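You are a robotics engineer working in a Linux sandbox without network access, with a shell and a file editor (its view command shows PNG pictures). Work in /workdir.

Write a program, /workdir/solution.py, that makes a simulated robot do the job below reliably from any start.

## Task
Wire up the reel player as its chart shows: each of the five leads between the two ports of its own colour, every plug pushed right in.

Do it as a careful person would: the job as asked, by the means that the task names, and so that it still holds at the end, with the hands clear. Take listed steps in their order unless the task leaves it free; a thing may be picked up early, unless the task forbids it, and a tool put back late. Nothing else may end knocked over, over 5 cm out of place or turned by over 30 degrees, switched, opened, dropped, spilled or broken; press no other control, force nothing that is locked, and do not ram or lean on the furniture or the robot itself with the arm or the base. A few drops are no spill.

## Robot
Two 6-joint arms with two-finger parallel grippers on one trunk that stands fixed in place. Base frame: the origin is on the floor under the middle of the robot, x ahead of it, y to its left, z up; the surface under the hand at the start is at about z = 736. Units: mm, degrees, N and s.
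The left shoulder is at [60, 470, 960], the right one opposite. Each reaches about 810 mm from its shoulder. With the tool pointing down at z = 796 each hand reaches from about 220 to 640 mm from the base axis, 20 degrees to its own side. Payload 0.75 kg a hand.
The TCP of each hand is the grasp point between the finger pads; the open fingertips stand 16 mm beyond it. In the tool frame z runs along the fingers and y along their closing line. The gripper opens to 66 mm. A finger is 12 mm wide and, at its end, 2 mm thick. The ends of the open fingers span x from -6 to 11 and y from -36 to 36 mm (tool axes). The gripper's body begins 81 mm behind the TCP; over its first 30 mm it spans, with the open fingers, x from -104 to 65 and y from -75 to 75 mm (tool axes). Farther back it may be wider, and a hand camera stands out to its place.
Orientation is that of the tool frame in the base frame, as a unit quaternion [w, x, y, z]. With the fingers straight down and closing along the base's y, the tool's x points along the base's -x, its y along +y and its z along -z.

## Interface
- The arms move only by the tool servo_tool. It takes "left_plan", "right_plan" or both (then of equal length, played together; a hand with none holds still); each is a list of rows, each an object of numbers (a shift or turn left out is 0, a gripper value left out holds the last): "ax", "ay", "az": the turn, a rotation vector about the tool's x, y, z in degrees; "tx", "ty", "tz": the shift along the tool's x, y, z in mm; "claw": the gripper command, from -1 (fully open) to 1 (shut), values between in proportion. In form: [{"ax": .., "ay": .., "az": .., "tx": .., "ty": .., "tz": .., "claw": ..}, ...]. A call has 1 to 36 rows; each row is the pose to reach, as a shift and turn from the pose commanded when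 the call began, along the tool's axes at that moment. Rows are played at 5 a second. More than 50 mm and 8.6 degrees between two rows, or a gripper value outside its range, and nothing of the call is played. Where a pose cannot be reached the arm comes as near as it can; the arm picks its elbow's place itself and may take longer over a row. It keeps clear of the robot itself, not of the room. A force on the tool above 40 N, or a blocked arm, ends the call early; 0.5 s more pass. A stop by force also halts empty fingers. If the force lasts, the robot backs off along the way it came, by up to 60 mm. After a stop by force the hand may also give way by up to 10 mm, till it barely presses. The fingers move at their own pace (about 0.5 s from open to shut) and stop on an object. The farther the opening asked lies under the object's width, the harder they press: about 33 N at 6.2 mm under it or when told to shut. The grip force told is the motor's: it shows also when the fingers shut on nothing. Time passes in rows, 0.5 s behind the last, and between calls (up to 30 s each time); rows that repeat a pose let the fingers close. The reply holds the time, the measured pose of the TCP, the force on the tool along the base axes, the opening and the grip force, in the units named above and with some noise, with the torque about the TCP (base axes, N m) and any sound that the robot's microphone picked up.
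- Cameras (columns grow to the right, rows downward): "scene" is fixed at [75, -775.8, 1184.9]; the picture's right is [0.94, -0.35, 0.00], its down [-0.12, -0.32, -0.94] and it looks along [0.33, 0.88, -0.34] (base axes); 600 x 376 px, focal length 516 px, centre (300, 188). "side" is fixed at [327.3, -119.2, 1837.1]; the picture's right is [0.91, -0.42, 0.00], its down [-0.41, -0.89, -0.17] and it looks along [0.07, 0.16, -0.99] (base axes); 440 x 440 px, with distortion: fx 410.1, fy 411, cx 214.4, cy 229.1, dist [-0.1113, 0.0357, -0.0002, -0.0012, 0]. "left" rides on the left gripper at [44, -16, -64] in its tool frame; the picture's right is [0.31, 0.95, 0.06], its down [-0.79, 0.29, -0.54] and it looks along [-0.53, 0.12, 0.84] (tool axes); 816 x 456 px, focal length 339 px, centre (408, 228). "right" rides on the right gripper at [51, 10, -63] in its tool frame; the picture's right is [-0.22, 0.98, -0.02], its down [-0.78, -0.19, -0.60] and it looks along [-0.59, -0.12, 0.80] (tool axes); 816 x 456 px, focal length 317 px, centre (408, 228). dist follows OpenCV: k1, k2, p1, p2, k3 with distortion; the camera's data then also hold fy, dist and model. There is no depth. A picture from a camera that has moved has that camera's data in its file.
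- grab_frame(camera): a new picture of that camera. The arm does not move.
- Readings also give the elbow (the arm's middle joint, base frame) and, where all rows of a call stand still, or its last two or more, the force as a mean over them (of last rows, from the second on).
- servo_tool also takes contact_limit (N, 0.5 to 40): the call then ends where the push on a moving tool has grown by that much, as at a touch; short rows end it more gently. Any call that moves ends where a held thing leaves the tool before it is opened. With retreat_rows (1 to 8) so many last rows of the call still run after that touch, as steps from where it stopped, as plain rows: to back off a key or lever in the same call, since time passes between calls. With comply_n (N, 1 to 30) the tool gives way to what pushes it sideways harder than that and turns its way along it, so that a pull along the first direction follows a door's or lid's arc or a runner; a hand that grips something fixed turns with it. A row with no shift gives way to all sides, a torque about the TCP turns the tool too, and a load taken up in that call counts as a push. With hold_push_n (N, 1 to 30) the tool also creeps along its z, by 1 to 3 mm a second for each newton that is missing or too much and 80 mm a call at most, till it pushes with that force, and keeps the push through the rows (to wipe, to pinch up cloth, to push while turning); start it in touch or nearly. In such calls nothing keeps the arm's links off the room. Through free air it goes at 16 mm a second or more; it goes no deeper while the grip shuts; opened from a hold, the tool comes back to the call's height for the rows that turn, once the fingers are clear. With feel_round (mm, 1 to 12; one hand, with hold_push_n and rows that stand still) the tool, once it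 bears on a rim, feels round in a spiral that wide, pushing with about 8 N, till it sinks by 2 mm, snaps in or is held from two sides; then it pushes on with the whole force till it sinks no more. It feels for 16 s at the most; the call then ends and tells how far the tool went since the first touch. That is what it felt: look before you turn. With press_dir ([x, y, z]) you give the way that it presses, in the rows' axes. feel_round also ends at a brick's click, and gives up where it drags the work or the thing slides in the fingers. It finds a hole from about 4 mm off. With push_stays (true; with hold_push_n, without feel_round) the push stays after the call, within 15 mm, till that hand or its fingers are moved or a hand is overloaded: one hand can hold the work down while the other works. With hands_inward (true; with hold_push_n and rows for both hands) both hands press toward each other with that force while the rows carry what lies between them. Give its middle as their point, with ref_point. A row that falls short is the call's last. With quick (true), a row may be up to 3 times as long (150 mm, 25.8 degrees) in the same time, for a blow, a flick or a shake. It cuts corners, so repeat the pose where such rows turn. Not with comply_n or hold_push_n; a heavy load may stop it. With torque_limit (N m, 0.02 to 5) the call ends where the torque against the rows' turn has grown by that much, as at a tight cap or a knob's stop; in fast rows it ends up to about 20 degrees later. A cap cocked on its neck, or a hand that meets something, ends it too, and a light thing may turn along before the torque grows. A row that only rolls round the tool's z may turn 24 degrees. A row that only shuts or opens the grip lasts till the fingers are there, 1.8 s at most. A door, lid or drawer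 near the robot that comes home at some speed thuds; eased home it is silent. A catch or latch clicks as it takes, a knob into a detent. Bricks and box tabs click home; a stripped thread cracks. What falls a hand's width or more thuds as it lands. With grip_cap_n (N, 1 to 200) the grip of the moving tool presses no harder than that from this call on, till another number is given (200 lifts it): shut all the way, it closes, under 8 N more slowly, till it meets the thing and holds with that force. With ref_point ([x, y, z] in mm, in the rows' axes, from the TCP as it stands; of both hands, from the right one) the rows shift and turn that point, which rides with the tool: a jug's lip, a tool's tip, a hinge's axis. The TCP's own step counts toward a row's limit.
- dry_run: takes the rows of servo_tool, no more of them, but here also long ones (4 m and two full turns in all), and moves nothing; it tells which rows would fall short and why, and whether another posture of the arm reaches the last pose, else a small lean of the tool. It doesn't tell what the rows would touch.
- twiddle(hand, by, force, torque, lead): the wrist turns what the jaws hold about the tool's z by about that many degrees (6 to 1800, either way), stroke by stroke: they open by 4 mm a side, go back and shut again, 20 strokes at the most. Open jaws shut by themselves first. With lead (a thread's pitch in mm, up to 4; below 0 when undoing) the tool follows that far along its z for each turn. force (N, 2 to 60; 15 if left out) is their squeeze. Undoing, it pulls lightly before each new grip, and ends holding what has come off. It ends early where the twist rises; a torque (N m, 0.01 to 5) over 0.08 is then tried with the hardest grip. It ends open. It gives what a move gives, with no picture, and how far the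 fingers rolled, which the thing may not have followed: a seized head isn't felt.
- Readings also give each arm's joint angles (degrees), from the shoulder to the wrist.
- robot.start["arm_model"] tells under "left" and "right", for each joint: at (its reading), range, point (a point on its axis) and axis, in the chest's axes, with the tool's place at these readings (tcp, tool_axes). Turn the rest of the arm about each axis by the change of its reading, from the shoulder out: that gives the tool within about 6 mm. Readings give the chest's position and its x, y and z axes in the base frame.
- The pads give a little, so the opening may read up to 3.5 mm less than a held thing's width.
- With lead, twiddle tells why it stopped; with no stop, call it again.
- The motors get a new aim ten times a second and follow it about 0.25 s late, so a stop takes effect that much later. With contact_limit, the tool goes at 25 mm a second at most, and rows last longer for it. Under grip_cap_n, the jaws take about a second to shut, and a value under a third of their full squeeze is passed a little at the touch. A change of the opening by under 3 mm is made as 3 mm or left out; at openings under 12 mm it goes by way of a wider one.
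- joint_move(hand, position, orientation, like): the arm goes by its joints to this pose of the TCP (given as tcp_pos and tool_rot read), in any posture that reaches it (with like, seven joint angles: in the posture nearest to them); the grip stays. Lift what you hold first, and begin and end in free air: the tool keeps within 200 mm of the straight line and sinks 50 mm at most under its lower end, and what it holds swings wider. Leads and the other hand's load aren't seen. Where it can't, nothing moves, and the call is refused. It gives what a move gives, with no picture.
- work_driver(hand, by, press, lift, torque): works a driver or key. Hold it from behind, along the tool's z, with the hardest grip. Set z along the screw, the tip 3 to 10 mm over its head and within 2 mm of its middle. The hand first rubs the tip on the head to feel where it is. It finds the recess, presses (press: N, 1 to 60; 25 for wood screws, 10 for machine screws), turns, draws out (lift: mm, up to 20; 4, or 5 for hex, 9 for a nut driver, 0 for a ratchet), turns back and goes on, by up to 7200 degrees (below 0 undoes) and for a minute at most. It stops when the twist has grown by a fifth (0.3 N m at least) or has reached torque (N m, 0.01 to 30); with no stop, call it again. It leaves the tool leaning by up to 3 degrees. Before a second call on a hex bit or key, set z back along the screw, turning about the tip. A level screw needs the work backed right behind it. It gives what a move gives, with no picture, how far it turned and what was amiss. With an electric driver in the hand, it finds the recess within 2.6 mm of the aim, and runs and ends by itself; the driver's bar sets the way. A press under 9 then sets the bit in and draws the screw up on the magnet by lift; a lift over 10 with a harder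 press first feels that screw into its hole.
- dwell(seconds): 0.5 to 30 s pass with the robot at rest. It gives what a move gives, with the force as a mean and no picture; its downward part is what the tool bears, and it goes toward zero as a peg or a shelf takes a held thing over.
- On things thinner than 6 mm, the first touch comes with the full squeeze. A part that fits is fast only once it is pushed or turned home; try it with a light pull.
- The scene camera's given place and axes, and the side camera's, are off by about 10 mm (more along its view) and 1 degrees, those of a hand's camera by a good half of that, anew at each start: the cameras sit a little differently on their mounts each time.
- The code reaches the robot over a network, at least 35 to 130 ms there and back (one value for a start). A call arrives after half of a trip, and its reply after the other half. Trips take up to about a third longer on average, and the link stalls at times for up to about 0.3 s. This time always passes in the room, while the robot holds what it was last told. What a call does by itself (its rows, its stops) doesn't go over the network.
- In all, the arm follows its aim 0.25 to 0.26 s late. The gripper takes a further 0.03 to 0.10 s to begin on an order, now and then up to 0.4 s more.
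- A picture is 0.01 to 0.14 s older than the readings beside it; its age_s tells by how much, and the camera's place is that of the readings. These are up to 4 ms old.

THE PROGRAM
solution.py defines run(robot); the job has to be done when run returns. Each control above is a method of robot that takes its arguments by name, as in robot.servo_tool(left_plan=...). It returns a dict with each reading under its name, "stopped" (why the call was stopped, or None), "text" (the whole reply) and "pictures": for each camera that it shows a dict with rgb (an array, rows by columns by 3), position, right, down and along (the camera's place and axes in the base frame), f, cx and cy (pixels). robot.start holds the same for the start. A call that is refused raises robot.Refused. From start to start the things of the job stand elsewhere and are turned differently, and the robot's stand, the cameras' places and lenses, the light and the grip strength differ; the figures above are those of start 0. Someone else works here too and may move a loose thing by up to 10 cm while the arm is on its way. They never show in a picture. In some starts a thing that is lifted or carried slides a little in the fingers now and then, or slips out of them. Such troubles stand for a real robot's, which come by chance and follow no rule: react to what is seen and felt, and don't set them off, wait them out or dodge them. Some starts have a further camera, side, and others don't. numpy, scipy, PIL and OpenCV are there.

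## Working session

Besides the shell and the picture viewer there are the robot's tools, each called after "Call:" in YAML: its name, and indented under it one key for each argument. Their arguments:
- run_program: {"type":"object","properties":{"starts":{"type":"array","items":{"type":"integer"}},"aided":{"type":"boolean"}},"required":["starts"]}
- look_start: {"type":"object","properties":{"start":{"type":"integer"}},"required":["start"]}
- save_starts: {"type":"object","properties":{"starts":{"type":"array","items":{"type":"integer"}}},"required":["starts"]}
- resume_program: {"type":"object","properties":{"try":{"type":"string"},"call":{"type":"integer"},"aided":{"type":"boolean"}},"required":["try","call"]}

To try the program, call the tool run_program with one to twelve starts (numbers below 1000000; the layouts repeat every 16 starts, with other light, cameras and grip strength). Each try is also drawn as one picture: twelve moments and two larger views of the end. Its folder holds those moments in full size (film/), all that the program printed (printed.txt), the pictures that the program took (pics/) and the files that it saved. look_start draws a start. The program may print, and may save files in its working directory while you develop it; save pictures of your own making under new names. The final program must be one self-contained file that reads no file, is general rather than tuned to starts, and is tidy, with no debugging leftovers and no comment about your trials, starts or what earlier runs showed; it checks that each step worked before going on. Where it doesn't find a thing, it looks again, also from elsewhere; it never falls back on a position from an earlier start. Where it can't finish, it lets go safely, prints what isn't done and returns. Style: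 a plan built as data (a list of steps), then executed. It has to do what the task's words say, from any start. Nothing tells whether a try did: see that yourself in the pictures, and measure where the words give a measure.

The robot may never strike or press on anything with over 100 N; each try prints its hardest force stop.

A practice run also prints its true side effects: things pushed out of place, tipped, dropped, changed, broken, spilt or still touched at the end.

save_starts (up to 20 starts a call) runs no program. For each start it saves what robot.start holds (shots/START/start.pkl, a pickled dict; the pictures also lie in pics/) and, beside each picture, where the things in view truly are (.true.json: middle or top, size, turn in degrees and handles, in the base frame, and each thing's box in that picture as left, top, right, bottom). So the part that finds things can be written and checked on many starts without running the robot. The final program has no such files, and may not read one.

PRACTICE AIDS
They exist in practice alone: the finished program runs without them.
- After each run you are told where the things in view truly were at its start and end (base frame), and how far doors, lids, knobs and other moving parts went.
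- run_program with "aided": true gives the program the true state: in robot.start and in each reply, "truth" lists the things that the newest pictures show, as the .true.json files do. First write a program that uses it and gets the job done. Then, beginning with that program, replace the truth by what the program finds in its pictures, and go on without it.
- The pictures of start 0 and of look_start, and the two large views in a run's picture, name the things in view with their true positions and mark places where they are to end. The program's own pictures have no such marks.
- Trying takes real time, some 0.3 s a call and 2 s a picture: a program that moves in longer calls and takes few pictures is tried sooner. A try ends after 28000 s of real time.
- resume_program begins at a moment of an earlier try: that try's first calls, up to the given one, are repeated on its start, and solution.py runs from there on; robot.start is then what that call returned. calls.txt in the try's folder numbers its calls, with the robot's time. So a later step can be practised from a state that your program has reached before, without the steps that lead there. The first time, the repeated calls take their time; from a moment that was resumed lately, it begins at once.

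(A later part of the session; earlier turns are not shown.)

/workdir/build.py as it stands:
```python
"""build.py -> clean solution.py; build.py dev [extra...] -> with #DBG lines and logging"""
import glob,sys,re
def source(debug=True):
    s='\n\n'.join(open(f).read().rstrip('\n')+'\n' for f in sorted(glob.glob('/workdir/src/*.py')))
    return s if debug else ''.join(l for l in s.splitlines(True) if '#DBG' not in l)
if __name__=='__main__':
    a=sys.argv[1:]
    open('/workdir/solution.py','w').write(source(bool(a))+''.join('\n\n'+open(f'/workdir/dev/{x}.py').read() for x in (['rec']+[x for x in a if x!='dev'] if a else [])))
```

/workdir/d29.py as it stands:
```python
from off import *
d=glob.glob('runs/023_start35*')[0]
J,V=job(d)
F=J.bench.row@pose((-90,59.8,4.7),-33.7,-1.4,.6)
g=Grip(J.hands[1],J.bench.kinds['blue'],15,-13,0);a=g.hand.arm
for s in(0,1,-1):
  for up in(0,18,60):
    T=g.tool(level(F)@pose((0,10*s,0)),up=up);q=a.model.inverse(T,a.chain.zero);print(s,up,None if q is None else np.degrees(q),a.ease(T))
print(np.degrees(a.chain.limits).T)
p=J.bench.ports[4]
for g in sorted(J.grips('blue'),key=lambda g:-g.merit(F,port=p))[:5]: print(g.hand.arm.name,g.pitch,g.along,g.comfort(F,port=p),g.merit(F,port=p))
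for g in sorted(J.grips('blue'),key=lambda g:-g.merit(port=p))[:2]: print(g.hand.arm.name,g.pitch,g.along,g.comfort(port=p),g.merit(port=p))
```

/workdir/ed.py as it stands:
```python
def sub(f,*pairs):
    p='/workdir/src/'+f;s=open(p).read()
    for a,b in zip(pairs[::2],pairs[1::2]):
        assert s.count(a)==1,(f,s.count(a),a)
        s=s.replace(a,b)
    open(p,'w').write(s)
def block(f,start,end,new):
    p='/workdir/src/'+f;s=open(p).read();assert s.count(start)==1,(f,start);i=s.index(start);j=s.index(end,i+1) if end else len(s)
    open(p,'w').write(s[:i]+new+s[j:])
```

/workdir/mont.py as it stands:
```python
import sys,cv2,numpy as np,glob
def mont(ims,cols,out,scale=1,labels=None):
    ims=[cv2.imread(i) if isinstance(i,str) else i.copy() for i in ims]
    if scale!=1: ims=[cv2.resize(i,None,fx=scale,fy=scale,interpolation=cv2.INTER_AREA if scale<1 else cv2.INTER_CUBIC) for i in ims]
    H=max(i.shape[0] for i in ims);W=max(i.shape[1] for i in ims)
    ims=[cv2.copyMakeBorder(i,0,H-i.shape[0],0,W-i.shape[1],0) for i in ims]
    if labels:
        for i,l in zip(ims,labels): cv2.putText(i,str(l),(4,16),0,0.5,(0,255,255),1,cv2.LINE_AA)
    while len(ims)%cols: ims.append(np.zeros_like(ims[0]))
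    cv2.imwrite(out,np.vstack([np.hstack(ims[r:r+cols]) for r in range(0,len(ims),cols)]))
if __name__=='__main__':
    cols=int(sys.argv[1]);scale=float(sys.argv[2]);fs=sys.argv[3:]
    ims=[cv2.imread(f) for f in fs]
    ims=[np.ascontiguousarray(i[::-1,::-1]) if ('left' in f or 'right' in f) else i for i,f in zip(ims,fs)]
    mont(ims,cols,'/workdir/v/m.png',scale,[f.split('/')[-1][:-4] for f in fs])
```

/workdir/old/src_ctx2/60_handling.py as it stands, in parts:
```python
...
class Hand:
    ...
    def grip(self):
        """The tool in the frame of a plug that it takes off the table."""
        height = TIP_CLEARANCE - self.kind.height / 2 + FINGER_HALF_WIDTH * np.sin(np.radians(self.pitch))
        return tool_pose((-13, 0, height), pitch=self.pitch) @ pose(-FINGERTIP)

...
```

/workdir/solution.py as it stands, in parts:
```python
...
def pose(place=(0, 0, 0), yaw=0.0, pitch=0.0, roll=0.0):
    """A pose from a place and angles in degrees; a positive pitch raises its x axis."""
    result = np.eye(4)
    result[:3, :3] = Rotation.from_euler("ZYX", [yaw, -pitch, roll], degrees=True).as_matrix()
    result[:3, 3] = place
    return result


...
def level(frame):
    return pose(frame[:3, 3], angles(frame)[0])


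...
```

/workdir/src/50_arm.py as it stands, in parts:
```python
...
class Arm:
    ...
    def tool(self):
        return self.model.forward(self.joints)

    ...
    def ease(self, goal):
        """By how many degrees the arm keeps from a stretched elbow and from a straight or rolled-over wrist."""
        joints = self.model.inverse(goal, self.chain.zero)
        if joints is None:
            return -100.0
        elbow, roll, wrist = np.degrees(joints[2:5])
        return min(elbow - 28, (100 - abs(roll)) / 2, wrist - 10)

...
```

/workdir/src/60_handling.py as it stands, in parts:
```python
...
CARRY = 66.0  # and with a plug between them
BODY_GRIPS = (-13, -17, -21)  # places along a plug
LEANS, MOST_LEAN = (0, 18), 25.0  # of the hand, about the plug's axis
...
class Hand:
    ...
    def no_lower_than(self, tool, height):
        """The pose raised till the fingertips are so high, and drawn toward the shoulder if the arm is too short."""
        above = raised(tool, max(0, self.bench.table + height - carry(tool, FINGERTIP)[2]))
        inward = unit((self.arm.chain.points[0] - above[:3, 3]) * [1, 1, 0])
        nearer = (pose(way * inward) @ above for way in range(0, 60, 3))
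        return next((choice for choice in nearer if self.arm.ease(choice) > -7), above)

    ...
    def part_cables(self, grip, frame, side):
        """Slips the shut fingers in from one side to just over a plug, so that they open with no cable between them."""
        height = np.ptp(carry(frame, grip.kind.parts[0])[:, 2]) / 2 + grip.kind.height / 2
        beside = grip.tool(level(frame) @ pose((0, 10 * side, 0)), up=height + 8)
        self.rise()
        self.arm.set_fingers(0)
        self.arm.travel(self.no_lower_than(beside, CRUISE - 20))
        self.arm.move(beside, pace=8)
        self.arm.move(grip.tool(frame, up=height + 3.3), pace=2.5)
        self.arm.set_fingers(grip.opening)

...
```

```bash
cd /workdir && cat > e.py <<'E'
from ed import *
sub('50_arm.py','''        """By how many degrees the arm keeps from a stretched elbow and from a straight or rolled-over wrist."""''',
'''        """By how many degrees the arm keeps from its full stretch and from a straight or rolled-over wrist."""''',
'''        return min(elbow - 28, (100 - abs(roll)) / 2, wrist - 10)''',
'''        shoulder = np.degrees(self.chain.limits[1, 1] - joints[1])
        return min(3 * (shoulder - 1), elbow - 28, (100 - abs(roll)) / 2, wrist - 10)''')
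sub('60_handling.py','''        beside = grip.tool(level(frame) @ pose((0, 10 * side, 0)), up=height + 8)
''','''        sides = [grip.tool(level(frame) @ pose((0, 10 * way, 0)), up=height + 8) for way in (side, -side)]
        beside = max(sides, key=lambda tool: self.arm.ease(tool) > LEAST_EASE)
''','self.arm.ease(choice) > -7','self.arm.ease(choice) > LEAST_EASE',
'''BODY_GRIPS = ''','''LEAST_EASE = -7.0  # of the arm, in a pose that it only passes through
BODY_GRIPS = ''')
E
python3 e.py && python3 build.py && python3 names.py solution.py && python3 build.py dev && OPENBLAS_NUM_THREADS=1 python3 d29.py | tail -7
```

```text
undefined set()
unused {'run'}
attrs set only set()
long []
left 40 -21 2.8171127240428433 -50.29866182787147
right 15 -13 -1.32162431467539 -51.70585360747541
right 10 -13 2.045261639300784 -52.61421508209765
right 15 -17 -1.940690204762541 -53.90468999200748
right 10 -21 1.2177073959339797 -55.72563470997005
right 35 -13 27.8513784919972 -8.17279085244379
right 40 -13 23.612253656330093 -8.314604576309122
```

Call:
run_program:
  starts: [1603,3204,4805,6407,8008,9609,11210,12811,14413,16015,17600,19202]

```text
start 1603: the program ran to its end; ended at 1483 s after 1168 calls; force stops 2, the hardest at 40 N; side effects: none; picture: runs/024_start1603/film.png
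truly, at the start (base frame, mm): red sound lead middle [280.0, -132.0, 744.0]; red sound plug middle [405.0, -129.0, 746.0], turned -106.0 degrees; red sound plug middle [385.0, -199.0, 746.0], turned -106.0 degrees; blue usb lead middle [305.0, 43.0, 746.0]; blue usb plug middle [418.0, -1.0, 746.0], turned -128.0 degrees; blue usb plug middle [375.0, -59.0, 746.0], turned -128.0 degrees; white sound lead middle [312.0, 122.0, 745.0]; white sound plug middle [438.0, 132.0, 746.0], turned -102.0 degrees; white sound plug middle [419.0, 62.0, 746.0], turned -103.0 degrees; green power lead middle [336.0, -393.0, 744.0]; green power plug middle [456.0, -365.0, 747.0], turned -94.0 degrees; green power plug middle [450.0, -437.0, 747.0], turned -94.0 degrees; yellow video lead middle [274.0, 176.0, 744.0]; yellow video plug middle [376.0, 245.0, 747.0], turned -73.0 degrees; yellow video plug middle [396.0, 176.0, 747.0], turned -72.0 degrees; hourglass middle [453.0, 457.0, 805.0], turned -94.0 degrees
truly, at the end (base frame, mm): red sound lead middle [388.0, -255.0, 761.0]; red sound plug middle [498.0, -132.0, 779.0], turned -95.0 degrees; red sound plug middle [477.0, -397.0, 779.0], turned -94.0 degrees; blue usb lead middle [384.0, -125.0, 760.0]; blue usb plug middle [502.0, -48.0, 779.0], turned -94.0 degrees; blue usb plug middle [490.0, -218.0, 779.0], turned -94.0 degrees; white sound lead middle [412.0, 160.0, 759.0]; white sound plug middle [525.0, 271.0, 779.0], turned -94.0 degrees; white sound plug middle [511.0, 36.0, 779.0], turned -94.0 degrees; green power lead middle [384.0, -194.0, 761.0]; green power plug middle [499.0, -91.0, 779.0], turned -92.0 degrees; green power plug middle [484.0, -305.0, 779.0], turned -94.0 degrees; yellow video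 lead middle [398.0, 81.0, 759.0]; yellow video plug middle [516.0, 148.0, 779.0], turned -94.0 degrees; yellow video plug middle [505.0, -6.0, 779.0], turned -94.0 degrees; hourglass middle [453.0, 457.0, 805.0], turned -94.0 degrees

start 3204: the program ran to its end; ended at 1454 s after 1101 calls; force stops 1, the hardest at 40 N; side effects: none; picture: runs/024_start3204/film.png
truly, at the start (base frame, mm): red sound lead middle [322.0, -62.0, 750.0]; red sound plug middle [446.0, -32.0, 752.0], turned -89.0 degrees; red sound plug middle [440.0, -104.0, 752.0], turned -95.0 degrees; blue usb lead middle [360.0, -19.0, 749.0]; blue usb plug middle [406.0, 90.0, 752.0], turned -45.0 degrees; blue usb plug middle [472.0, 48.0, 752.0], turned -42.0 degrees; white sound lead middle [275.0, 182.0, 749.0]; white sound plug middle [365.0, 270.0, 752.0], turned -63.0 degrees; white sound plug middle [398.0, 206.0, 752.0], turned -63.0 degrees; green power lead middle [487.0, -294.0, 749.0]; green power plug middle [583.0, -216.0, 753.0], turned -68.0 degrees; green power plug middle [610.0, -282.0, 753.0], turned -68.0 degrees; yellow video lead middle [348.0, 247.0, 750.0]; yellow video plug middle [415.0, 351.0, 752.0], turned -50.0 degrees; yellow video plug middle [461.0, 296.0, 752.0], turned -50.0 degrees; tiny paintbrush middle [416.0, -383.0, 789.0], turned 103.0 degrees
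truly, at the end (base frame, mm): red sound lead middle [474.0, -114.0, 767.0]; red sound plug middle [545.0, 37.0, 786.0], turned -77.0 degrees; red sound plug middle [602.0, -218.0, 786.0], turned -78.0 degrees; blue usb lead middle [433.0, 13.0, 766.0]; blue usb plug middle [523.0, 123.0, 786.0], turned -77.0 degrees; blue usb plug middle [561.0, -43.0, 786.0], turned -77.0 degrees; white sound lead middle [375.0, 299.0, 766.0]; white sound plug middle [455.0, 435.0, 786.0], turned -77.0 degrees; white sound plug middle [506.0, 210.0, 786.0], turned -78.0 degrees; green power lead middle [450.0, -47.0, 766.0]; green power plug middle [533.0, 79.0, 786.0], turned -76.0 degrees; green power plug middle [580.0, -128.0, 786.0], turned -78.0 degrees; yellow video lead middle [385.0, 217.0, 766.0]; yellow video plug middle [480.0, 315.0, 786.0], turned -77.0 degrees; yellow video plug middle [513.0, 166.0, 786.0], turned -77.0 degrees; tiny paintbrush middle [416.0, -383.0, 789.0], turned 103.0 degrees

start 4805: the program ran to its end; ended at 1503 s after 1201 calls; force stops 3, the hardest at 40 N; side effects: none; picture: runs/024_start4805/film.png
truly, at the start (base frame, mm): red sound lead middle [367.0, -41.0, 740.0]; red sound plug middle [492.0, -44.0, 743.0], turned -108.0 degrees; red sound plug middle [469.0, -113.0, 743.0], turned -108.0 degrees; blue usb lead middle [349.0, 68.0, 741.0]; blue usb plug middle [472.0, 79.0, 743.0], turned -101.0 degrees; blue usb plug middle [456.0, 8.0, 743.0], turned -101.0 degrees; white sound lead middle [313.0, 118.0, 741.0]; white sound plug middle [414.0, 191.0, 743.0], turned -72.0 degrees; white sound plug middle [439.0, 122.0, 743.0], turned -72.0 degrees; green power lead middle [320.0, -198.0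, 741.0]; green power plug middle [437.0, -237.0, 744.0], turned -125.0 degrees; green power plug middle [395.0, -295.0, 744.0], turned -125.0 degrees; yellow video lead middle [310.0, 247.0, 741.0]; yellow video plug middle [391.0, 339.0, 744.0], turned -59.0 degrees; yellow video plug middle [429.0, 278.0, 744.0], turned -59.0 degrees; hourglass middle [446.0, 563.0, 806.0], turned -93.0 degrees
truly, at the end (base frame, mm): red sound lead middle [400.0, -142.0, 759.0]; red sound plug middle [505.0, -26.0, 776.0], turned -92.0 degrees; red sound plug middle [492.0, -290.0, 776.0], turned -93.0 degrees; blue usb lead middle [428.0, 32.0, 760.0]; blue usb plug middle [506.0, 61.0, 776.0], turned -94.0 degrees; blue usb plug middle [498.0, -110.0, 776.0], turned -93.0 degrees; white sound lead middle [419.0, 243.0, 757.0]; white sound plug middle [523.0, 379.0, 776.0], turned -92.0 degrees; white sound plug middle [513.0, 146.0, 776.0], turned -92.0 degrees; green power lead middle [395.0, -102.0, 757.0]; green power plug middle [505.0, 17.0, 776.0], turned -91.0 degrees; green power plug middle [494.0, -198.0, 776.0], turned -92.0 degrees; yellow video lead middle [399.0, 185.0, 756.0]; yellow video plug middle [515.0, 257.0, 776.0], turned -93.0 degrees; yellow video plug middle [508.0, 103.0, 776.0], turned -93.0 degrees; tiny paintbrush middle [267.0, -399.0, 779.0], turned 87.0 degrees

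start 6407: the program ran to its end; ended at 1297 s after 977 calls; force stops 1, the hardest at 40 N; side effects: none; picture: runs/024_start6407/film.png
truly, at the start (base frame, mm): red sound lead middle [398.0, -104.0, 745.0]; red sound plug middle [497.0, -26.0, 748.0], turned -68.0 degrees; red sound plug middle [524.0, -92.0, 748.0], turned -68.0 degrees; blue usb lead middle [317.0, 12.0, 745.0]; blue usb plug middle [422.0, 78.0, 748.0], turned -75.0 degrees; blue usb plug middle [441.0, 8.0, 748.0], turned -75.0 degrees; white sound lead middle [258.0, 254.0, 747.0]; white sound plug middle [385.0, 257.0, 748.0], turned -96.0 degrees; white sound plug middle [368.0, 194.0, 748.0], turned -105.0 degrees; green power lead middle [387.0, -297.0, 745.0]; green power plug middle [466.0, -201.0, 749.0], turned -56.0 degrees; green power plug middle [506.0, -261.0, 749.0], turned -56.0 degrees; yellow video lead middle [273.0, 322.0, 745.0]; yellow video plug middle [371.0, 398.0, 748.0], turned -69.0 degrees; yellow video plug middle [397.0, 331.0, 748.0], turned -70.0 degrees; tiny paintbrush middle [397.0, -388.0, 787.0], turned 102.0 degrees
truly, at the end (base frame, mm): red sound lead middle [456.0, -118.0, 762.0]; red sound plug middle [530.0, 27.0, 783.0], turned -78.0 degrees; red sound plug middle [584.0, -226.0, 783.0], turned -78.0 degrees; blue usb lead middle [415.0, 13.0, 763.0]; blue usb plug middle [509.0, 116.0, 783.0], turned -78.0 degrees; blue usb plug middle [544.0, -50.0, 783.0], turned -78.0 degrees; white sound lead middle [370.0, 296.0, 778.0]; white sound plug middle [446.0, 430.0, 783.0], turned 102.0 degrees; white sound plug middle [493.0, 206.0, 783.0], turned 101.0 degrees; green power lead middle [434.0, -56.0,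 763.0]; green power plug middle [518.0, 71.0, 783.0], turned -76.0 degrees; green power plug middle [562.0, -136.0, 783.0], turned -79.0 degrees; yellow video lead middle [372.0, 215.0, 761.0]; yellow video plug middle [468.0, 309.0, 783.0], turned -78.0 degrees; yellow video plug middle [499.0, 161.0, 783.0], turned -78.0 degrees; tiny paintbrush middle [397.0, -388.0, 787.0], turned 102.0 degrees

start 8008: the program ran to its end; ended at 1389 s after 1127 calls; force stops 6, the hardest at 40 N; side effects: none; picture: runs/024_start8008/film.png
truly, at the start (base frame, mm): red sound lead middle [292.0, -149.0, 742.0]; red sound plug middle [418.0, -158.0, 744.0], turned -112.0 degrees; red sound plug middle [388.0, -233.0, 744.0], turned -113.0 degrees; blue usb lead middle [319.0, -85.0, 742.0]; blue usb plug middle [406.0, 3.0, 744.0], turned -61.0 degrees; blue usb plug middle [440.0, -61.0, 744.0], turned -64.0 degrees; white sound lead middle [376.0, 221.0, 741.0]; white sound plug middle [500.0, 243.0, 744.0], turned -96.0 degrees; white sound plug middle [492.0, 172.0, 744.0], turned -96.0 degrees; green power lead middle [357.0, -324.0, 742.0]; green power plug middle [479.0, -346.0, 745.0], turned -117.0 degrees; green power plug middle [446.0, -410.0, 745.0], turned -117.0 degrees; yellow video lead middle [285.0, 336.0, 742.0]; yellow video plug middle [402.0, 295.0, 745.0], turned -127.0 degrees; yellow video plug middle [359.0, 237.0, 745.0], turned -126.0 degrees; hourglass middle [455.0, 483.0, 804.0], turned -93.0 degrees
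truly, at the end (base frame, mm): red sound lead middle [401.0, -235.0, 759.0]; red sound plug middle [510.0, -110.0, 778.0], turned -92.0 degrees; red sound plug middle [497.0, -370.0, 779.0], turned -93.0 degrees; blue usb lead middle [395.0, -101.0, 758.0]; blue usb plug middle [511.0, -20.0, 778.0], turned -93.0 degrees; blue usb plug middle [504.0, -190.0, 778.0], turned -93.0 degrees; white sound lead middle [416.0, 189.0, 758.0]; white sound plug middle [529.0, 299.0, 779.0], turned -93.0 degrees; white sound plug middle [518.0, 69.0, 778.0], turned -93.0 degrees; green power lead middle [414.0, -202.0, 760.0]; green power plug middle [510.0, -65.0, 778.0], turned -94.0 degrees; green power plug middle [500.0, -278.0, 778.0], turned -93.0 degrees; yellow video lead middle [403.0, 103.0, 760.0]; yellow video plug middle [521.0, 177.0, 778.0], turned -93.0 degrees; yellow video plug middle [514.0, 24.0, 778.0], turned -93.0 degrees; tiny paintbrush middle [275.0, -480.0, 784.0], turned 87.0 degrees

start 9609: the program ran to its end; ended at 2818 s after 1887 calls; force stops 2, the hardest at 40 N; side effects: none; picture: runs/024_start9609/film.png
truly, at the start (base frame, mm): red sound lead middle [319.0, -190.0, 744.0]; red sound plug middle [396.0, -89.0, 745.0], turned -54.0 degrees; red sound plug middle [440.0, -149.0, 745.0], turned -58.0 degrees; blue usb lead middle [276.0, -35.0, 744.0]; blue usb plug middle [381.0, 32.0, 745.0], turned -74.0 degrees; blue usb plug middle [400.0, -38.0, 745.0], turned -74.0 degrees; white sound lead middle [332.0, 21.0, 743.0]; white sound plug middle [443.0, 83.0, 745.0], turned -77.0 degrees; white sound plug middle [459.0, 13.0, 745.0], turned -77.0 degrees; green power lead middle [312.0, -219.0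, 744.0]; green power plug middle [438.0, -229.0, 747.0], turned -108.0 degrees; green power plug middle [411.0, -292.0, 746.0], turned -110.0 degrees; yellow video lead middle [300.0, 215.0, 743.0]; yellow video plug middle [385.0, 306.0, 746.0], turned -60.0 degrees; yellow video plug middle [422.0, 244.0, 746.0], turned -60.0 degrees; tiny paintbrush middle [306.0, -450.0, 784.0], turned 93.0 degrees
truly, at the end (base frame, mm): red sound lead middle [407.0, -186.0, 758.0]; red sound plug middle [502.0, -63.0, 781.0], turned -87.0 degrees; red sound plug middle [515.0, -319.0, 781.0], turned -88.0 degrees; blue usb lead middle [412.0, 23.0, 763.0]; blue usb plug middle [428.0, 142.0, 747.0], turned 19.0 degrees; blue usb plug middle [503.0, -140.0, 781.0], turned -87.0 degrees; white sound lead middle [388.0, 241.0, 761.0]; white sound plug middle [482.0, 349.0, 781.0], turned -87.0 degrees; white sound plug middle [492.0, 122.0, 781.0], turned -86.0 degrees; green power lead middle [419.0, -90.0, 773.0]; green power plug middle [470.0, -166.0, 754.0], turned -141.0 degrees; green power plug middle [497.0, -17.0, 781.0], turned -87.0 degrees; yellow video lead middle [375.0, 156.0, 756.0]; yellow video plug middle [485.0, 227.0, 781.0], turned -87.0 degrees; yellow video plug middle [492.0, 76.0, 781.0], turned -87.0 degrees; tiny paintbrush middle [306.0, -450.0, 784.0], turned 93.0 degrees
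Not done: plug the blue lead into port 5 from the left (the plug is not where it was seen)
Not done: plug the green lead into port 9 from the left (neither the plug nor its cable can be reached)

start 11210: the program ran to its end; ended at 1393 s after 1131 calls; force stops 9, the hardest at 40 N; side effects: none; picture: runs/024_start11210/film.png
truly, at the start (base frame, mm): red sound lead middle [328.0, -190.0, 739.0]; red sound plug middle [453.0, -180.0, 742.0], turned -102.0 degrees; red sound plug middle [438.0, -251.0, 742.0], turned -102.0 degrees; blue usb lead middle [287.0, -20.0, 739.0]; blue usb plug middle [410.0, -29.0, 741.0], turned -111.0 degrees; blue usb plug middle [384.0, -96.0, 741.0], turned -111.0 degrees; white sound lead middle [391.0, 140.0, 739.0]; white sound plug middle [518.0, 164.0, 742.0], turned -102.0 degrees; white sound plug middle [503.0, 94.0, 742.0], turned -102.0 degrees; green power lead middle [307.0, -360.0, 739.0]; green power plug middle [420.0, -308.0, 742.0], turned -82.0 degrees; green power plug middle [429.0, -380.0, 742.0], turned -82.0 degrees; yellow video lead middle [299.0, 223.0, 739.0]; yellow video plug middle [413.0, 271.0, 742.0], turned -84.0 degrees; yellow video plug middle [420.0, 200.0, 742.0], turned -84.0 degrees; tiny paintbrush middle [267.0, -482.0, 778.0], turned 86.0 degrees
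truly, at the end (base frame, mm): red sound lead middle [404.0, -231.0, 757.0]; red sound plug middle [514.0, -115.0, 775.0], turned -95.0 degrees; red sound plug middle [494.0, -377.0, 775.0], turned -95.0 degrees; blue usb lead middle [399.0, -104.0, 755.0]; blue usb plug middle [517.0, -28.0, 775.0], turned -93.0 degrees; blue usb plug middle [505.0, -198.0, 775.0], turned -94.0 degrees; white sound lead middle [427.0, 176.0, 755.0]; white sound plug middle [542.0, 291.0, 775.0], turned -94.0 degrees; white sound plug middle [526.0, 58.0, 775.0], turned -95.0 degrees; green power lead middle [400.0, -181.0, 754.0]; green power plug middle [515.0, -72.0, 775.0], turned -93.0 degrees; green power plug middle [499.0, -286.0, 775.0], turned -94.0 degrees; yellow video lead middle [412.0, 98.0, 755.0]; yellow video plug middle [531.0, 168.0, 775.0], turned -94.0 degrees; yellow video plug middle [520.0, 15.0, 775.0], turned -94.0 degrees; tiny paintbrush middle [267.0, -482.0, 778.0], turned 86.0 degrees

start 12811: the program ran to its end; ended at 1231 s after 1007 calls; force stops 2, the hardest at 40 N; side effects: none; picture: runs/024_start12811/film.png
truly, at the start (base frame, mm): red sound lead middle [297.0, -198.0, 740.0]; red sound plug middle [388.0, -103.0, 741.0], turned -58.0 degrees; red sound plug middle [416.0, -167.0, 741.0], turned -59.0 degrees; blue usb lead middle [328.0, 30.0, 738.0]; blue usb plug middle [453.0, 28.0, 741.0], turned -108.0 degrees; blue usb plug middle [430.0, -40.0, 741.0], turned -108.0 degrees; white sound lead middle [266.0, 99.0, 740.0]; white sound plug middle [392.0, 91.0, 741.0], turned -110.0 degrees; white sound plug middle [368.0, 23.0, 741.0], turned -111.0 degrees; green power lead middle [299.0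, -272.0, 739.0]; green power plug middle [405.0, -222.0, 743.0], turned -83.0 degrees; green power plug middle [429.0, -284.0, 742.0], turned -82.0 degrees; yellow video lead middle [324.0, 286.0, 739.0]; yellow video plug middle [448.0, 283.0, 742.0], turned -109.0 degrees; yellow video plug middle [425.0, 214.0, 742.0], turned -109.0 degrees; tiny paintbrush middle [323.0, -440.0, 776.0], turned 95.0 degrees
truly, at the end (base frame, mm): red sound lead middle [414.0, -170.0, 758.0]; red sound plug middle [504.0, -44.0, 777.0], turned -85.0 degrees; red sound plug middle [527.0, -301.0, 777.0], turned -85.0 degrees; blue usb lead middle [424.0, -18.0, 777.0]; blue usb plug middle [494.0, 47.0, 776.0], turned -85.0 degrees; blue usb plug middle [509.0, -122.0, 777.0], turned -85.0 degrees; white sound lead middle [371.0, 235.0, 756.0]; white sound plug middle [468.0, 366.0, 777.0], turned -84.0 degrees; white sound plug middle [488.0, 139.0, 776.0], turned -84.0 degrees; green power lead middle [406.0, -134.0, 757.0]; green power plug middle [498.0, 2.0, 777.0], turned -84.0 degrees; green power plug middle [517.0, -210.0, 777.0], turned -85.0 degrees; yellow video lead middle [374.0, 186.0, 755.0]; yellow video plug middle [476.0, 244.0, 776.0], turned -85.0 degrees; yellow video plug middle [489.0, 94.0, 777.0], turned -86.0 degrees; tiny paintbrush middle [323.0, -440.0, 776.0], turned 95.0 degrees

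start 14413: the program ran to its end; ended at 1210 s after 994 calls; force stops 4, the hardest at 40 N; side effects: none; picture: runs/024_start14413/film.png
truly, at the start (base frame, mm): red sound lead middle [335.0, -132.0, 741.0]; red sound plug middle [455.0, -89.0, 742.0], turned -87.0 degrees; red sound plug middle [458.0, -161.0, 742.0], turned -87.0 degrees; blue usb lead middle [327.0, -73.0, 740.0]; blue usb plug middle [450.0, -54.0, 742.0], turned -98.0 degrees; blue usb plug middle [440.0, -126.0, 742.0], turned -98.0 degrees; white sound lead middle [351.0, 61.0, 740.0]; white sound plug middle [425.0, 164.0, 742.0], turned -52.0 degrees; white sound plug middle [469.0, 107.0, 742.0], turned -52.0 degrees; green power lead middle [368.0, -289.0, 740.0]; green power plug middle [493.0, -289.0, 743.0], turned -107.0 degrees; green power plug middle [472.0, -358.0, 743.0], turned -107.0 degrees; yellow video lead middle [336.0, 342.0, 740.0]; yellow video plug middle [460.0, 344.0, 743.0], turned -106.0 degrees; yellow video plug middle [440.0, 275.0, 743.0], turned -106.0 degrees; hourglass middle [415.0, 534.0, 805.0], turned -87.0 degrees
truly, at the end (base frame, mm): red sound lead middle [428.0, -185.0, 758.0]; red sound plug middle [525.0, -53.0, 777.0], turned -87.0 degrees; red sound plug middle [538.0, -311.0, 777.0], turned -88.0 degrees; blue usb lead middle [409.0, -51.0, 756.0]; blue usb plug middle [518.0, 38.0, 777.0], turned -87.0 degrees; blue usb plug middle [526.0, -132.0, 777.0], turned -87.0 degrees; white sound lead middle [402.0, 236.0, 757.0]; white sound plug middle [505.0, 358.0, 777.0], turned -87.0 degrees; white sound plug middle [516.0, 129.0, 777.0], turned -87.0 degrees; green power lead middle [417.0, -119.0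, 757.0]; green power plug middle [521.0, -8.0, 777.0], turned -86.0 degrees; green power plug middle [531.0, -220.0, 777.0], turned -88.0 degrees; yellow video lead middle [398.0, 156.0, 756.0]; yellow video plug middle [509.0, 235.0, 777.0], turned -87.0 degrees; yellow video plug middle [516.0, 83.0, 777.0], turned -87.0 degrees; tiny paintbrush middle [327.0, -442.0, 778.0], turned 93.0 degrees

start 16015: the program ran to its end; ended at 1576 s after 1203 calls; force stops 2, the hardest at 40 N; side effects: none; picture: runs/024_start16015/film.png
truly, at the start (base frame, mm): red sound lead middle [367.0, -154.0, 738.0]; red sound plug middle [493.0, -158.0, 740.0], turned -108.0 degrees; red sound plug middle [469.0, -226.0, 740.0], turned -109.0 degrees; blue usb lead middle [376.0, -79.0, 738.0]; blue usb plug middle [458.0, 14.0, 739.0], turned -57.0 degrees; blue usb plug middle [494.0, -47.0, 739.0], turned -60.0 degrees; white sound lead middle [306.0, 153.0, 739.0]; white sound plug middle [431.0, 141.0, 740.0], turned -107.0 degrees; white sound plug middle [402.0, 73.0, 740.0], turned -115.0 degrees; green power lead middle [266.0, -226.0, 737.0]; green power plug middle [384.0, -257.0, 740.0], turned -122.0 degrees; green power plug middle [346.0, -318.0, 740.0], turned -122.0 degrees; yellow video lead middle [325.0, 207.0, 737.0]; yellow video plug middle [414.0, 284.0, 740.0], turned -71.0 degrees; yellow video plug middle [452.0, 219.0, 740.0], turned -68.0 degrees; tiny paintbrush middle [320.0, -455.0, 779.0], turned 93.0 degrees
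truly, at the end (base frame, mm): red sound lead middle [430.0, -196.0, 753.0]; red sound plug middle [524.0, -59.0, 772.0], turned -87.0 degrees; red sound plug middle [535.0, -324.0, 772.0], turned -88.0 degrees; blue usb lead middle [411.0, -65.0, 752.0]; blue usb plug middle [518.0, 25.0, 772.0], turned -87.0 degrees; blue usb plug middle [526.0, -145.0, 772.0], turned -87.0 degrees; white sound lead middle [414.0, 209.0, 764.0]; white sound plug middle [504.0, 345.0, 772.0], turned 92.0 degrees; white sound plug middle [516.0, 109.0, 772.0], turned 93.0 degrees; green power lead middle [418.0, -129.0, 754.0]; green power plug middle [520.0, -17.0, 772.0], turned -87.0 degrees; green power plug middle [530.0, -233.0, 772.0], turned -88.0 degrees; yellow video lead middle [406.0, 169.0, 754.0]; yellow video plug middle [508.0, 222.0, 772.0], turned -87.0 degrees; yellow video plug middle [516.0, 67.0, 772.0], turned -89.0 degrees; tiny paintbrush middle [320.0, -455.0, 779.0], turned 93.0 degrees

start 17600: the program ran to its end; ended at 1570 s after 1206 calls; force stops 2, the hardest at 40 N; side effects: none; picture: runs/024_start17600/film.png
truly, at the start (base frame, mm): red sound lead middle [265.0, -67.0, 738.0]; red sound plug middle [391.0, -62.0, 741.0], turned -105.0 degrees; red sound plug middle [372.0, -132.0, 741.0], turned -105.0 degrees; blue usb lead middle [356.0, 78.0, 738.0]; blue usb plug middle [459.0, 145.0, 740.0], turned -77.0 degrees; blue usb plug middle [480.0, 75.0, 740.0], turned -74.0 degrees; white sound lead middle [261.0, 67.0, 739.0]; white sound plug middle [325.0, 171.0, 741.0], turned -50.0 degrees; white sound plug middle [386.0, 109.0, 741.0], turned -58.0 degrees; green power lead middle [419.0, -249.0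, 738.0]; green power plug middle [536.0, -209.0, 742.0], turned -88.0 degrees; green power plug middle [538.0, -281.0, 742.0], turned -88.0 degrees; yellow video lead middle [292.0, 340.0, 738.0]; yellow video plug middle [399.0, 402.0, 741.0], turned -77.0 degrees; yellow video plug middle [415.0, 332.0, 741.0], turned -77.0 degrees; hourglass middle [340.0, 554.0, 799.0], turned -81.0 degrees
truly, at the end (base frame, mm): red sound lead middle [438.0, -154.0, 754.0]; red sound plug middle [517.0, -11.0, 774.0], turned -80.0 degrees; red sound plug middle [558.0, -272.0, 774.0], turned -81.0 degrees; blue usb lead middle [414.0, 14.0, 756.0]; blue usb plug middle [501.0, 74.0, 774.0], turned -82.0 degrees; blue usb plug middle [528.0, -94.0, 774.0], turned -82.0 degrees; white sound lead middle [398.0, 220.0, 763.0]; white sound plug middle [451.0, 389.0, 774.0], turned -80.0 degrees; white sound plug middle [490.0, 159.0, 774.0], turned -81.0 degrees; green power lead middle [440.0, -125.0, 758.0]; green power plug middle [508.0, 30.0, 774.0], turned -79.0 degrees; green power plug middle [542.0, -181.0, 773.0], turned -82.0 degrees; yellow video lead middle [370.0, 183.0, 754.0]; yellow video plug middle [470.0, 268.0, 774.0], turned -81.0 degrees; yellow video plug middle [494.0, 116.0, 774.0], turned -81.0 degrees; tiny paintbrush middle [361.0, -425.0, 779.0], turned 99.0 degrees

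start 19202: the program ran to its end; ended at 1221 s after 982 calls; force stops 2, the hardest at 40 N; side effects: none; picture: runs/024_start19202/film.png
truly, at the start (base frame, mm): red sound lead middle [269.0, -132.0, 751.0]; red sound plug middle [390.0, -168.0, 753.0], turned -122.0 degrees; red sound plug middle [354.0, -231.0, 753.0], turned -123.0 degrees; blue usb lead middle [310.0, -103.0, 750.0]; blue usb plug middle [415.0, -37.0, 752.0], turned -76.0 degrees; blue usb plug middle [436.0, -107.0, 752.0], turned -75.0 degrees; white sound lead middle [272.0, 51.0, 750.0]; white sound plug middle [385.0, 109.0, 753.0], turned -80.0 degrees; white sound plug middle [398.0, 38.0, 753.0], turned -80.0 degrees; green power lead middle [270.0, -340.0, 750.0]; green power plug middle [392.0, -309.0, 754.0], turned -93.0 degrees; green power plug middle [388.0, -381.0, 754.0], turned -93.0 degrees; yellow video lead middle [401.0, 250.0, 750.0]; yellow video plug middle [526.0, 256.0, 753.0], turned -104.0 degrees; yellow video plug middle [508.0, 186.0, 753.0], turned -104.0 degrees
truly, at the end (base frame, mm): red sound lead middle [382.0, -286.0, 781.0]; red sound plug middle [444.0, -424.0, 789.0], turned -98.0 degrees; red sound plug middle [478.0, -171.0, 789.0], turned -97.0 degrees; blue usb lead middle [365.0, -143.0, 767.0]; blue usb plug middle [489.0, -77.0, 789.0], turned -98.0 degrees; blue usb plug middle [465.0, -245.0, 788.0], turned -99.0 degrees; white sound lead middle [411.0, 141.0, 769.0]; white sound plug middle [537.0, 240.0, 789.0], turned -98.0 degrees; white sound plug middle [504.0, 16.0, 789.0], turned -98.0 degrees; green power lead middle [359.0, -212.0, 768.0]; green power plug middle [482.0, -123.0, 789.0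], turned -97.0 degrees; green power plug middle [453.0, -332.0, 789.0], turned -99.0 degrees; yellow video lead middle [395.0, 72.0, 767.0]; yellow video plug middle [516.0, 118.0, 789.0], turned -98.0 degrees; yellow video plug middle [495.0, -30.0, 789.0], turned -98.0 degrees; hourglass middle [483.0, 429.0, 818.0], turned -98.0 degrees
```

```bash
cd /workdir && ./sm 024 | sed -E 's/\[[0-9]+\] PRESS [^]]*\] False //g; s/\[[0-9]+\] STOPPED r. . 40N //g' | cut -c1-420; grep -vE " plug \[|     |port 2|seated" runs/024_start9609/dbg.txt | awk '{n=substr($1,2)+0} n>=130 && n<1010' | grep -E "STEP|spot|SETBACK|RELAY|lies" | cut -c1-120
```

```text
== 024_start11210 [1129 1389s]
[487] !neither the port nor a plug in it is to be seen [493] !neither the port nor a plug in it is to be seen [1068] !neither the port nor a plug in it is to be seen 
== 024_start12811 [1005 1227s]

== 024_start14413 [992 1206s]

== 024_start16015 [1201 1571s]
[484] !another lead came up with the plug [649] RELAY right 30 -13 30 [-104.0 -79.3] [715] STOPPED stopped in row 4 (right hand): the held thing left the tool;  [717] !stopped in row 4 (right hand): the held thing left the tool; the com [937] !another lead came up with the plug [981] !another lead came up with the plug 
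== 024_start1603 [1166 1478s]
[174] RELAY left 30 -13 14 [-104.0 40.5] 
== 024_start17600 [1204 1565s]
[863] !the lead is caught [921] !another lead came up with the plug [964] !another lead came up with the plug 
== 024_start19202 [980 1216s]
[584] STOPPED stopped in row 1 (right hand): the arm was blocked; the comma 
== 024_start3204 [1099 1449s]
[714] RELAY right 20 -13 29 [-84.0 -49.0] [777] RELAY right 30 -13 24 [-84.0 -19.0] 
== 024_start4805 [1199 1498s]
[648] RELAY left 30 -13 22 [-104.0 -94.4] [761] RELAY drag right 20 -92 18 
== 024_start6407 [975 1292s]
[530] RELAY right 10 -13 27 [-64.0 -93.3] 
== 024_start8008 [1125 1383s]
[221] RELAY left 0 -13 27 [-144.0 160.9] [935] !the lead is caught 
== 024_start9609 [1885 2813s]
Not done: plug the blue lead into port 5 from the left (the plug is not where it was seen)
Not done: plug the green lead into port 9 from the left (neither the plug nor its cable can be reached)
[704] !the plug is not where it was seen [802] !a pose is out of reach [844] STOPPED None [880] !something keeps the fingers from the plug [990] !the plug is not where it was seen [1071] !the plug is not where it was seen [1152] !the plug is not where it was seen [1189] !neither the plug nor its cable can be reached [1219] !something keeps the fingers from the plug [1229] !neither the plug nor its cable can be reache
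[134 197s] STEP 7 plug the blue lead
[137 229s]  spot (-97 -33 12 | 0.90 1.00) (-113 38 13 | 0.98 0.54)
[155 252s]  lies [-98.4 -32.9 5.1 12.6 -0.9 -0.3]
[200 305s] STEP 6 plug the red lead 
[204 310s]  spot (-109 -80 33 | 0.95 1.00) (-69 -142 29 | 0.82 0.88)
[222 332s]  lies [-108.6 -80.3 4.5 32.8 -1.2 3.1]
[280 400s] STEP 9 plug the red lead 
[284 405s]  spot (-68 -142 36 | 0.84 0.87)
[302 426s]  lies [-67.3 -142.0 4.5 36.2 -1.3 4.3]
[361 495s] STEP 0 plug the white lea
[366 504s]  spot (-52 85 10 | 0.93 1.00) (-38 14 9 | 0.82 1.00)
[384 528s]  lies [-51.8 84.7 4.7 10.0 0.6 0.3]
[437 590s] STEP 3 plug the yellow le
[441 595s]  spot (-64 251 27 | 0.97 1.00) (-98 315 28 | 0.82 1.00)
[459 618s]  lies [-64.9 250.9 5.3 27.6 -0.3 -0.4]
[508 675s] STEP 1 plug the yellow le
[512 681s]  spot (-98 316 33 | 0.75 1.00)
[530 704s]  lies [-97.5 316.4 5.1 33.1 0.5 -1.6]
[579 763s] STEP 2 plug the white lea
[583 770s]  spot (-82 14 -61 | 0.77 1.00)
[601 797s]  lies [-81.4 13.5 4.6 -61.3 0.5 0.1]
[681 892s] STEP 4 plug the blue lead
[685 898s]  spot (-111 97 -143 | 0.83 1.00)
[704 928s]  lies [-115.4 93.5 10.8 -148.3 3.0 94.9]
[704 928s] SETBACK the plug is not where it was seen
[704 928s] STEP 4 plug the blue lead
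[709 941s]  spot (-113 94 -148 | 0.88 1.00)
[712 944s]  spot (-113 94 -148 | 0.88 1.00)
[715 948s]  spot (-113 94 -148 | 0.88 1.00)
[718 954s]  spot (-113 94 -148 | 0.88 1.00)
[721 960s]  spot (-109 98 -146 | 0.89 1.00)
[725 970s]  spot (-109 98 -146 | 0.89 1.00)
[728 976s]  spot (-109 98 -146 | 0.89 1.00)
[731 981s]  spot (-109 98 -146 | 0.89 1.00)
[735 990s]  spot (-109 98 -146 | 0.89 1.00)
[738 995s]  spot (-109 98 -146 | 0.89 1.00)
[741 1000s]  spot (-109 98 -146 | 0.89 1.00)
[744 1003s]  spot (-109 98 -146 | 0.89 1.00)
[748 1010s]  spot (-109 98 -146 | 0.89 1.00)
[751 1016s]  spot (-109 98 -146 | 0.89 1.00)
[754 1024s]  spot (-109 98 -146 | 0.89 1.00)
[757 1028s]  spot (-109 98 -146 | 0.89 1.00)
[760 1034s]  spot (-109 98 -146 | 0.89 1.00)
[763 1039s]  spot (-109 98 -146 | 0.89 1.00)
[766 1046s]  spot (-109 98 -146 | 0.89 1.00)
[786 1078s]  lies [-114.0 92.8 7.9 -142.5 -25.8 102.0]
[802 1109s] SETBACK a pose is out of reach
[849 1181s] STEP 4 plug the blue lead
[853 1188s]  spot (-108 122 -87 | 0.82 1.00)
[871 1217s]  lies [-108.4 123.1 6.5 -83.5 -8.5 -15.5]
[880 1238s] SETBACK something keeps the fingers from the plug
[883 1242s] STEP 5 plug the green lea
[888 1253s]  spot (-63 -373 -49 | 0.77 1.00) (-95 -305 -7 | 0.80 0.87)
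[906 1279s]  lies [-94.3 -305.1 5.2 -7.1 -1.0 0.7]
[956 1343s] STEP 8 plug the green lea
[960 1349s]  spot 
[963 1353s]  spot (-79 -110 -98 | 0.66 1.00)
[966 1359s]  spot (-79 -110 -98 | 0.66 1.00)
[969 1363s]  spot (-79 -110 -98 | 0.66 1.00)
[972 1367s]  spot (-80 -115 -111 | 0.84 1.00)
[990 1394s]  lies [-80.5 -115.2 6.3 -111.1 -0.3 5.8]
[990 1394s] SETBACK the plug is not where it was seen
[990 1394s] STEP 8 plug the green lea
[994 1403s]  spot (-82 -119 -110 | 0.65 0.98)
[997 1408s]  spot (-80 -116 -102 | 0.83 1.00)
[1000 1413s]  spot (-80 -116 -102 | 0.83 1.00)
[1003 1417s]  spot (-80 -116 -102 | 0.83 1.00)
[1006 1423s]  spot (-81 -115 -111 | 0.85 1.00)
[1009 1428s]  spot (-81 -115 -111 | 0.85 1.00)
```

```bash
cd /workdir && cat show2.py; ./lg 024_start9609 686 704;  ./lg 024_start9609 767 880 | grep -v "     0\|   [0-9]"; ./lg 024_start9609 973 990; grep -E "STEP|SETBACK|RELAY|lies|astride" runs/024_start9609/dbg.txt | awk '{n=substr($1,2)+0} n>=1010' | cut -c1-75 | grep -v "STEP [^48]"; python3 show2.py 2 0.8 024_start9609:685,704,853,972,990,984
```

```text
"""show2.py cols scale RUN:n,n,... RUN:n,..."""
import sys,cv2,numpy as np
from kin import load
from mont import mont
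ims=[];L=[];sc=float(sys.argv[2])
for a in sys.argv[3:]:
    r,ns=a.split(':');F={};n=0
    for name,kw,o in load('runs/'+r):
        n+=name not in('note','start')
        if name=='grab_frame': F[n]=o['file']
    for x in ns.split(','):
        k=max(k for k in F if k<=int(x));i=cv2.imread(F[k]);hand='left' in F[k] or 'right' in F[k]
        if hand: i=i[::-1,::-1]
        if hand and sc<0: i=i[:400,208:608]
        ims.append(np.ascontiguousarray((255*(i/255)**.8).astype('u1')));L.append(r[9:]+':'+str(k))
mont(ims,int(sys.argv[1]),'v/m.png',abs(sc),L)
[692 908s]  port 2 [-0.9 -0.2 0.3]
[698 922s]  plug [5.8 0.3 0.2 -3.7 5.3 8.1] 0.57 0.96
[701 925s]  plug [1.2 -2.6 -0.2 -4.6 -0.2 0.0] 0.41 1.00
[704 928s]  plug [-3.0 -0.3 -0.9 -14.9 -2.0 6.6] 0.42 1.00
[704 928s]  lies [-115.4 93.5 10.8 -148.3 3.0 94.9]
[704 928s] SETBACK the plug is not where it was seen
[704 928s] STEP 4 plug the blue lead
[774 1058s]  port 2 [-0.7 -0.2 0.4]
[780 1072s]  plug [4.9 4.7 -0.0 0.0 2.6 2.6] 0.42 0.95
[783 1075s]  plug [7.9 -3.3 -0.1 -19.7 1.3 4.2] 0.51 1.00
[786 1078s]  plug [-0.8 -0.3 -0.3 -11.9 0.1 -0.6] 0.65 1.00
[786 1078s]  lies [-114.0 92.8 7.9 -142.5 -25.8 102.0]
[786 1078s]  grip left 30 -13 0 21 -11
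[796 1102s]  astride [-0.5 0.8 0.1] [-7.0 6.0 5.0] [0.3 1.6 -0.0 7.1 -0.9 2.1] 0.60
[797 1104s]  shut 9.3 -7.7 [-1.3 0.0 -6.8 0.0 -16.6 77.4]
[802 1109s]  held [2.3 0.9 -8.2 1.0 -16.8 92.0] 0.40 0.71 COVERED
[802 1109s] SETBACK a pose is out of reach
[836 1161s]     miss 6 [8.0 -10.0 -6.0]
[841 1168s]     miss 6 [7.0 -12.0 -8.0]
[844 1175s]  STOPPED None
[849 1181s] STEP 4 plug the blue lead
[853 1188s]  spot (-108 122 -87 | 0.82 1.00)
[860 1198s]  port 2 [-1.3 -0.1 0.3]
[865 1209s]  plug [2.9 0.3 -0.2 1.3 -2.9 -4.8] 0.42 1.00
[868 1214s]  plug [-0.8 -0.1 2.5 2.4 -7.6 -21.1] 0.61 1.00
[871 1217s]  plug [0.1 0.1 -0.1 0.2 0.1 -0.6] 0.59 1.00
[871 1217s]  lies [-108.4 123.1 6.5 -83.5 -8.5 -15.5]
[871 1217s]  grip left 25 -13 0 15 -14
[880 1238s]  astride [7.6 0.0 6.9] [1.0 2.0 10.0] [-0.3 1.1 -0.0 -0.8 0.0 -0.3] 0.04
[880 1238s] SETBACK something keeps the fingers from the plug
[979 1376s]  port 2 [-0.5 0.0 0.0]
[984 1387s]  plug [-2.3 -10.5 1.0 -5.6 1.1 0.5] 0.12 0.73
[987 1391s]  plug [3.9 -1.3 0.3 -3.9 -1.2 -1.4] 0.10 0.84
[990 1394s]  plug [4.0 -1.0 -0.1 -2.5 -2.0 -7.7] 0.12 0.85
[990 1394s]  lies [-80.5 -115.2 6.3 -111.1 -0.3 5.8]
[990 1394s] SETBACK the plug is not where it was seen
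[990 1394s] STEP 8 plug the green lea
[1071 1524s]  lies [-79.8 -116.5 6.0 -128.6 0.7 -5.3]
[1071 1524s] SETBACK the plug is not where it was seen
[1071 1524s] STEP 8 plug the green lea
[1152 1655s]  lies [-79.8 -116.2 5.8 -128.2 0.9 -7.7]
[1152 1655s] SETBACK the plug is not where it was seen
[1182 1696s] STEP 4 plug the blue lead
[1189 1705s] SETBACK neither the plug nor its cable can be reached
[1189 1705s] STEP 4 plug the blue lead
[1210 1736s]  lies [-89.6 126.4 5.4 -80.4 -0.1 -4.1]
[1219 1750s]  astride [3.0 -2.9 8.6] [-10.0 8.0 16.0] [0.8 1.4 -0.5 0.4 -2.
[1219 1750s] SETBACK something keeps the fingers from the plug
[1222 1754s] STEP 4 plug the blue lead
[1229 1769s] SETBACK neither the plug nor its cable can be reached
[1253 1800s]  astride [1.1 0.1 1.7] [-0.0 -0.0 3.0] [-0.7 0.2 0.0 -0.2 -0.3
[1272 1822s] STEP 8 plug the green lea
[1282 1838s] SETBACK neither the plug nor its cable can be reached
[1282 1838s] STEP 8 plug the green lea
[1288 1845s] SETBACK neither the plug nor its cable can be reached
[1288 1845s] STEP 8 plug the green lea
[1294 1853s] SETBACK neither the plug nor its cable can be reached
[1330 1897s] STEP 4 plug the blue lead
[1352 1930s]  lies [-71.8 126.9 5.7 -73.1 -1.2 -6.5]
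[1352 1930s] SETBACK the plug is not where it was seen
[1352 1930s] STEP 4 plug the blue lead
[1434 2075s]  lies [-71.8 126.6 5.7 -73.3 -1.5 -5.3]
[1434 2075s] SETBACK the plug is not where it was seen
[1434 2075s] STEP 4 plug the blue lead
[1516 2222s]  lies [-71.8 126.6 5.6 -73.4 -1.8 -4.9]
[1516 2222s] SETBACK the plug is not where it was seen
[1537 2252s] STEP 8 plug the green lea
[1544 2262s] SETBACK neither the plug nor its cable can be reached
[1544 2262s] STEP 8 plug the green lea
[1550 2270s] SETBACK neither the plug nor its cable can be reached
[1550 2270s] STEP 8 plug the green lea
[1556 2277s] SETBACK neither the plug nor its cable can be reached
[1592 2321s] STEP 4 plug the blue lead
[1674 2459s]  lies [-71.9 126.6 5.7 -73.5 -1.7 -6.0]
[1674 2459s] SETBACK the plug is not where it was seen
[1674 2459s] STEP 4 plug the blue lead
[1756 2604s]  lies [-71.8 126.6 5.6 -73.3 -1.8 -4.6]
[1756 2604s] SETBACK the plug is not where it was seen
[1756 2604s] STEP 4 plug the blue lead
[1838 2749s]  lies [-71.8 126.3 5.1 -73.4 -1.2 -5.3]
[1838 2749s] SETBACK the plug is not where it was seen
[1859 2780s] STEP 8 plug the green lea
[1866 2790s] SETBACK neither the plug nor its cable can be reached
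[1866 2790s] STEP 8 plug the green lea
[1872 2797s] SETBACK neither the plug nor its cable can be reached
[1872 2797s] STEP 8 plug the green lea
[1878 2804s] SETBACK neither the plug nor its cable can be reached
```

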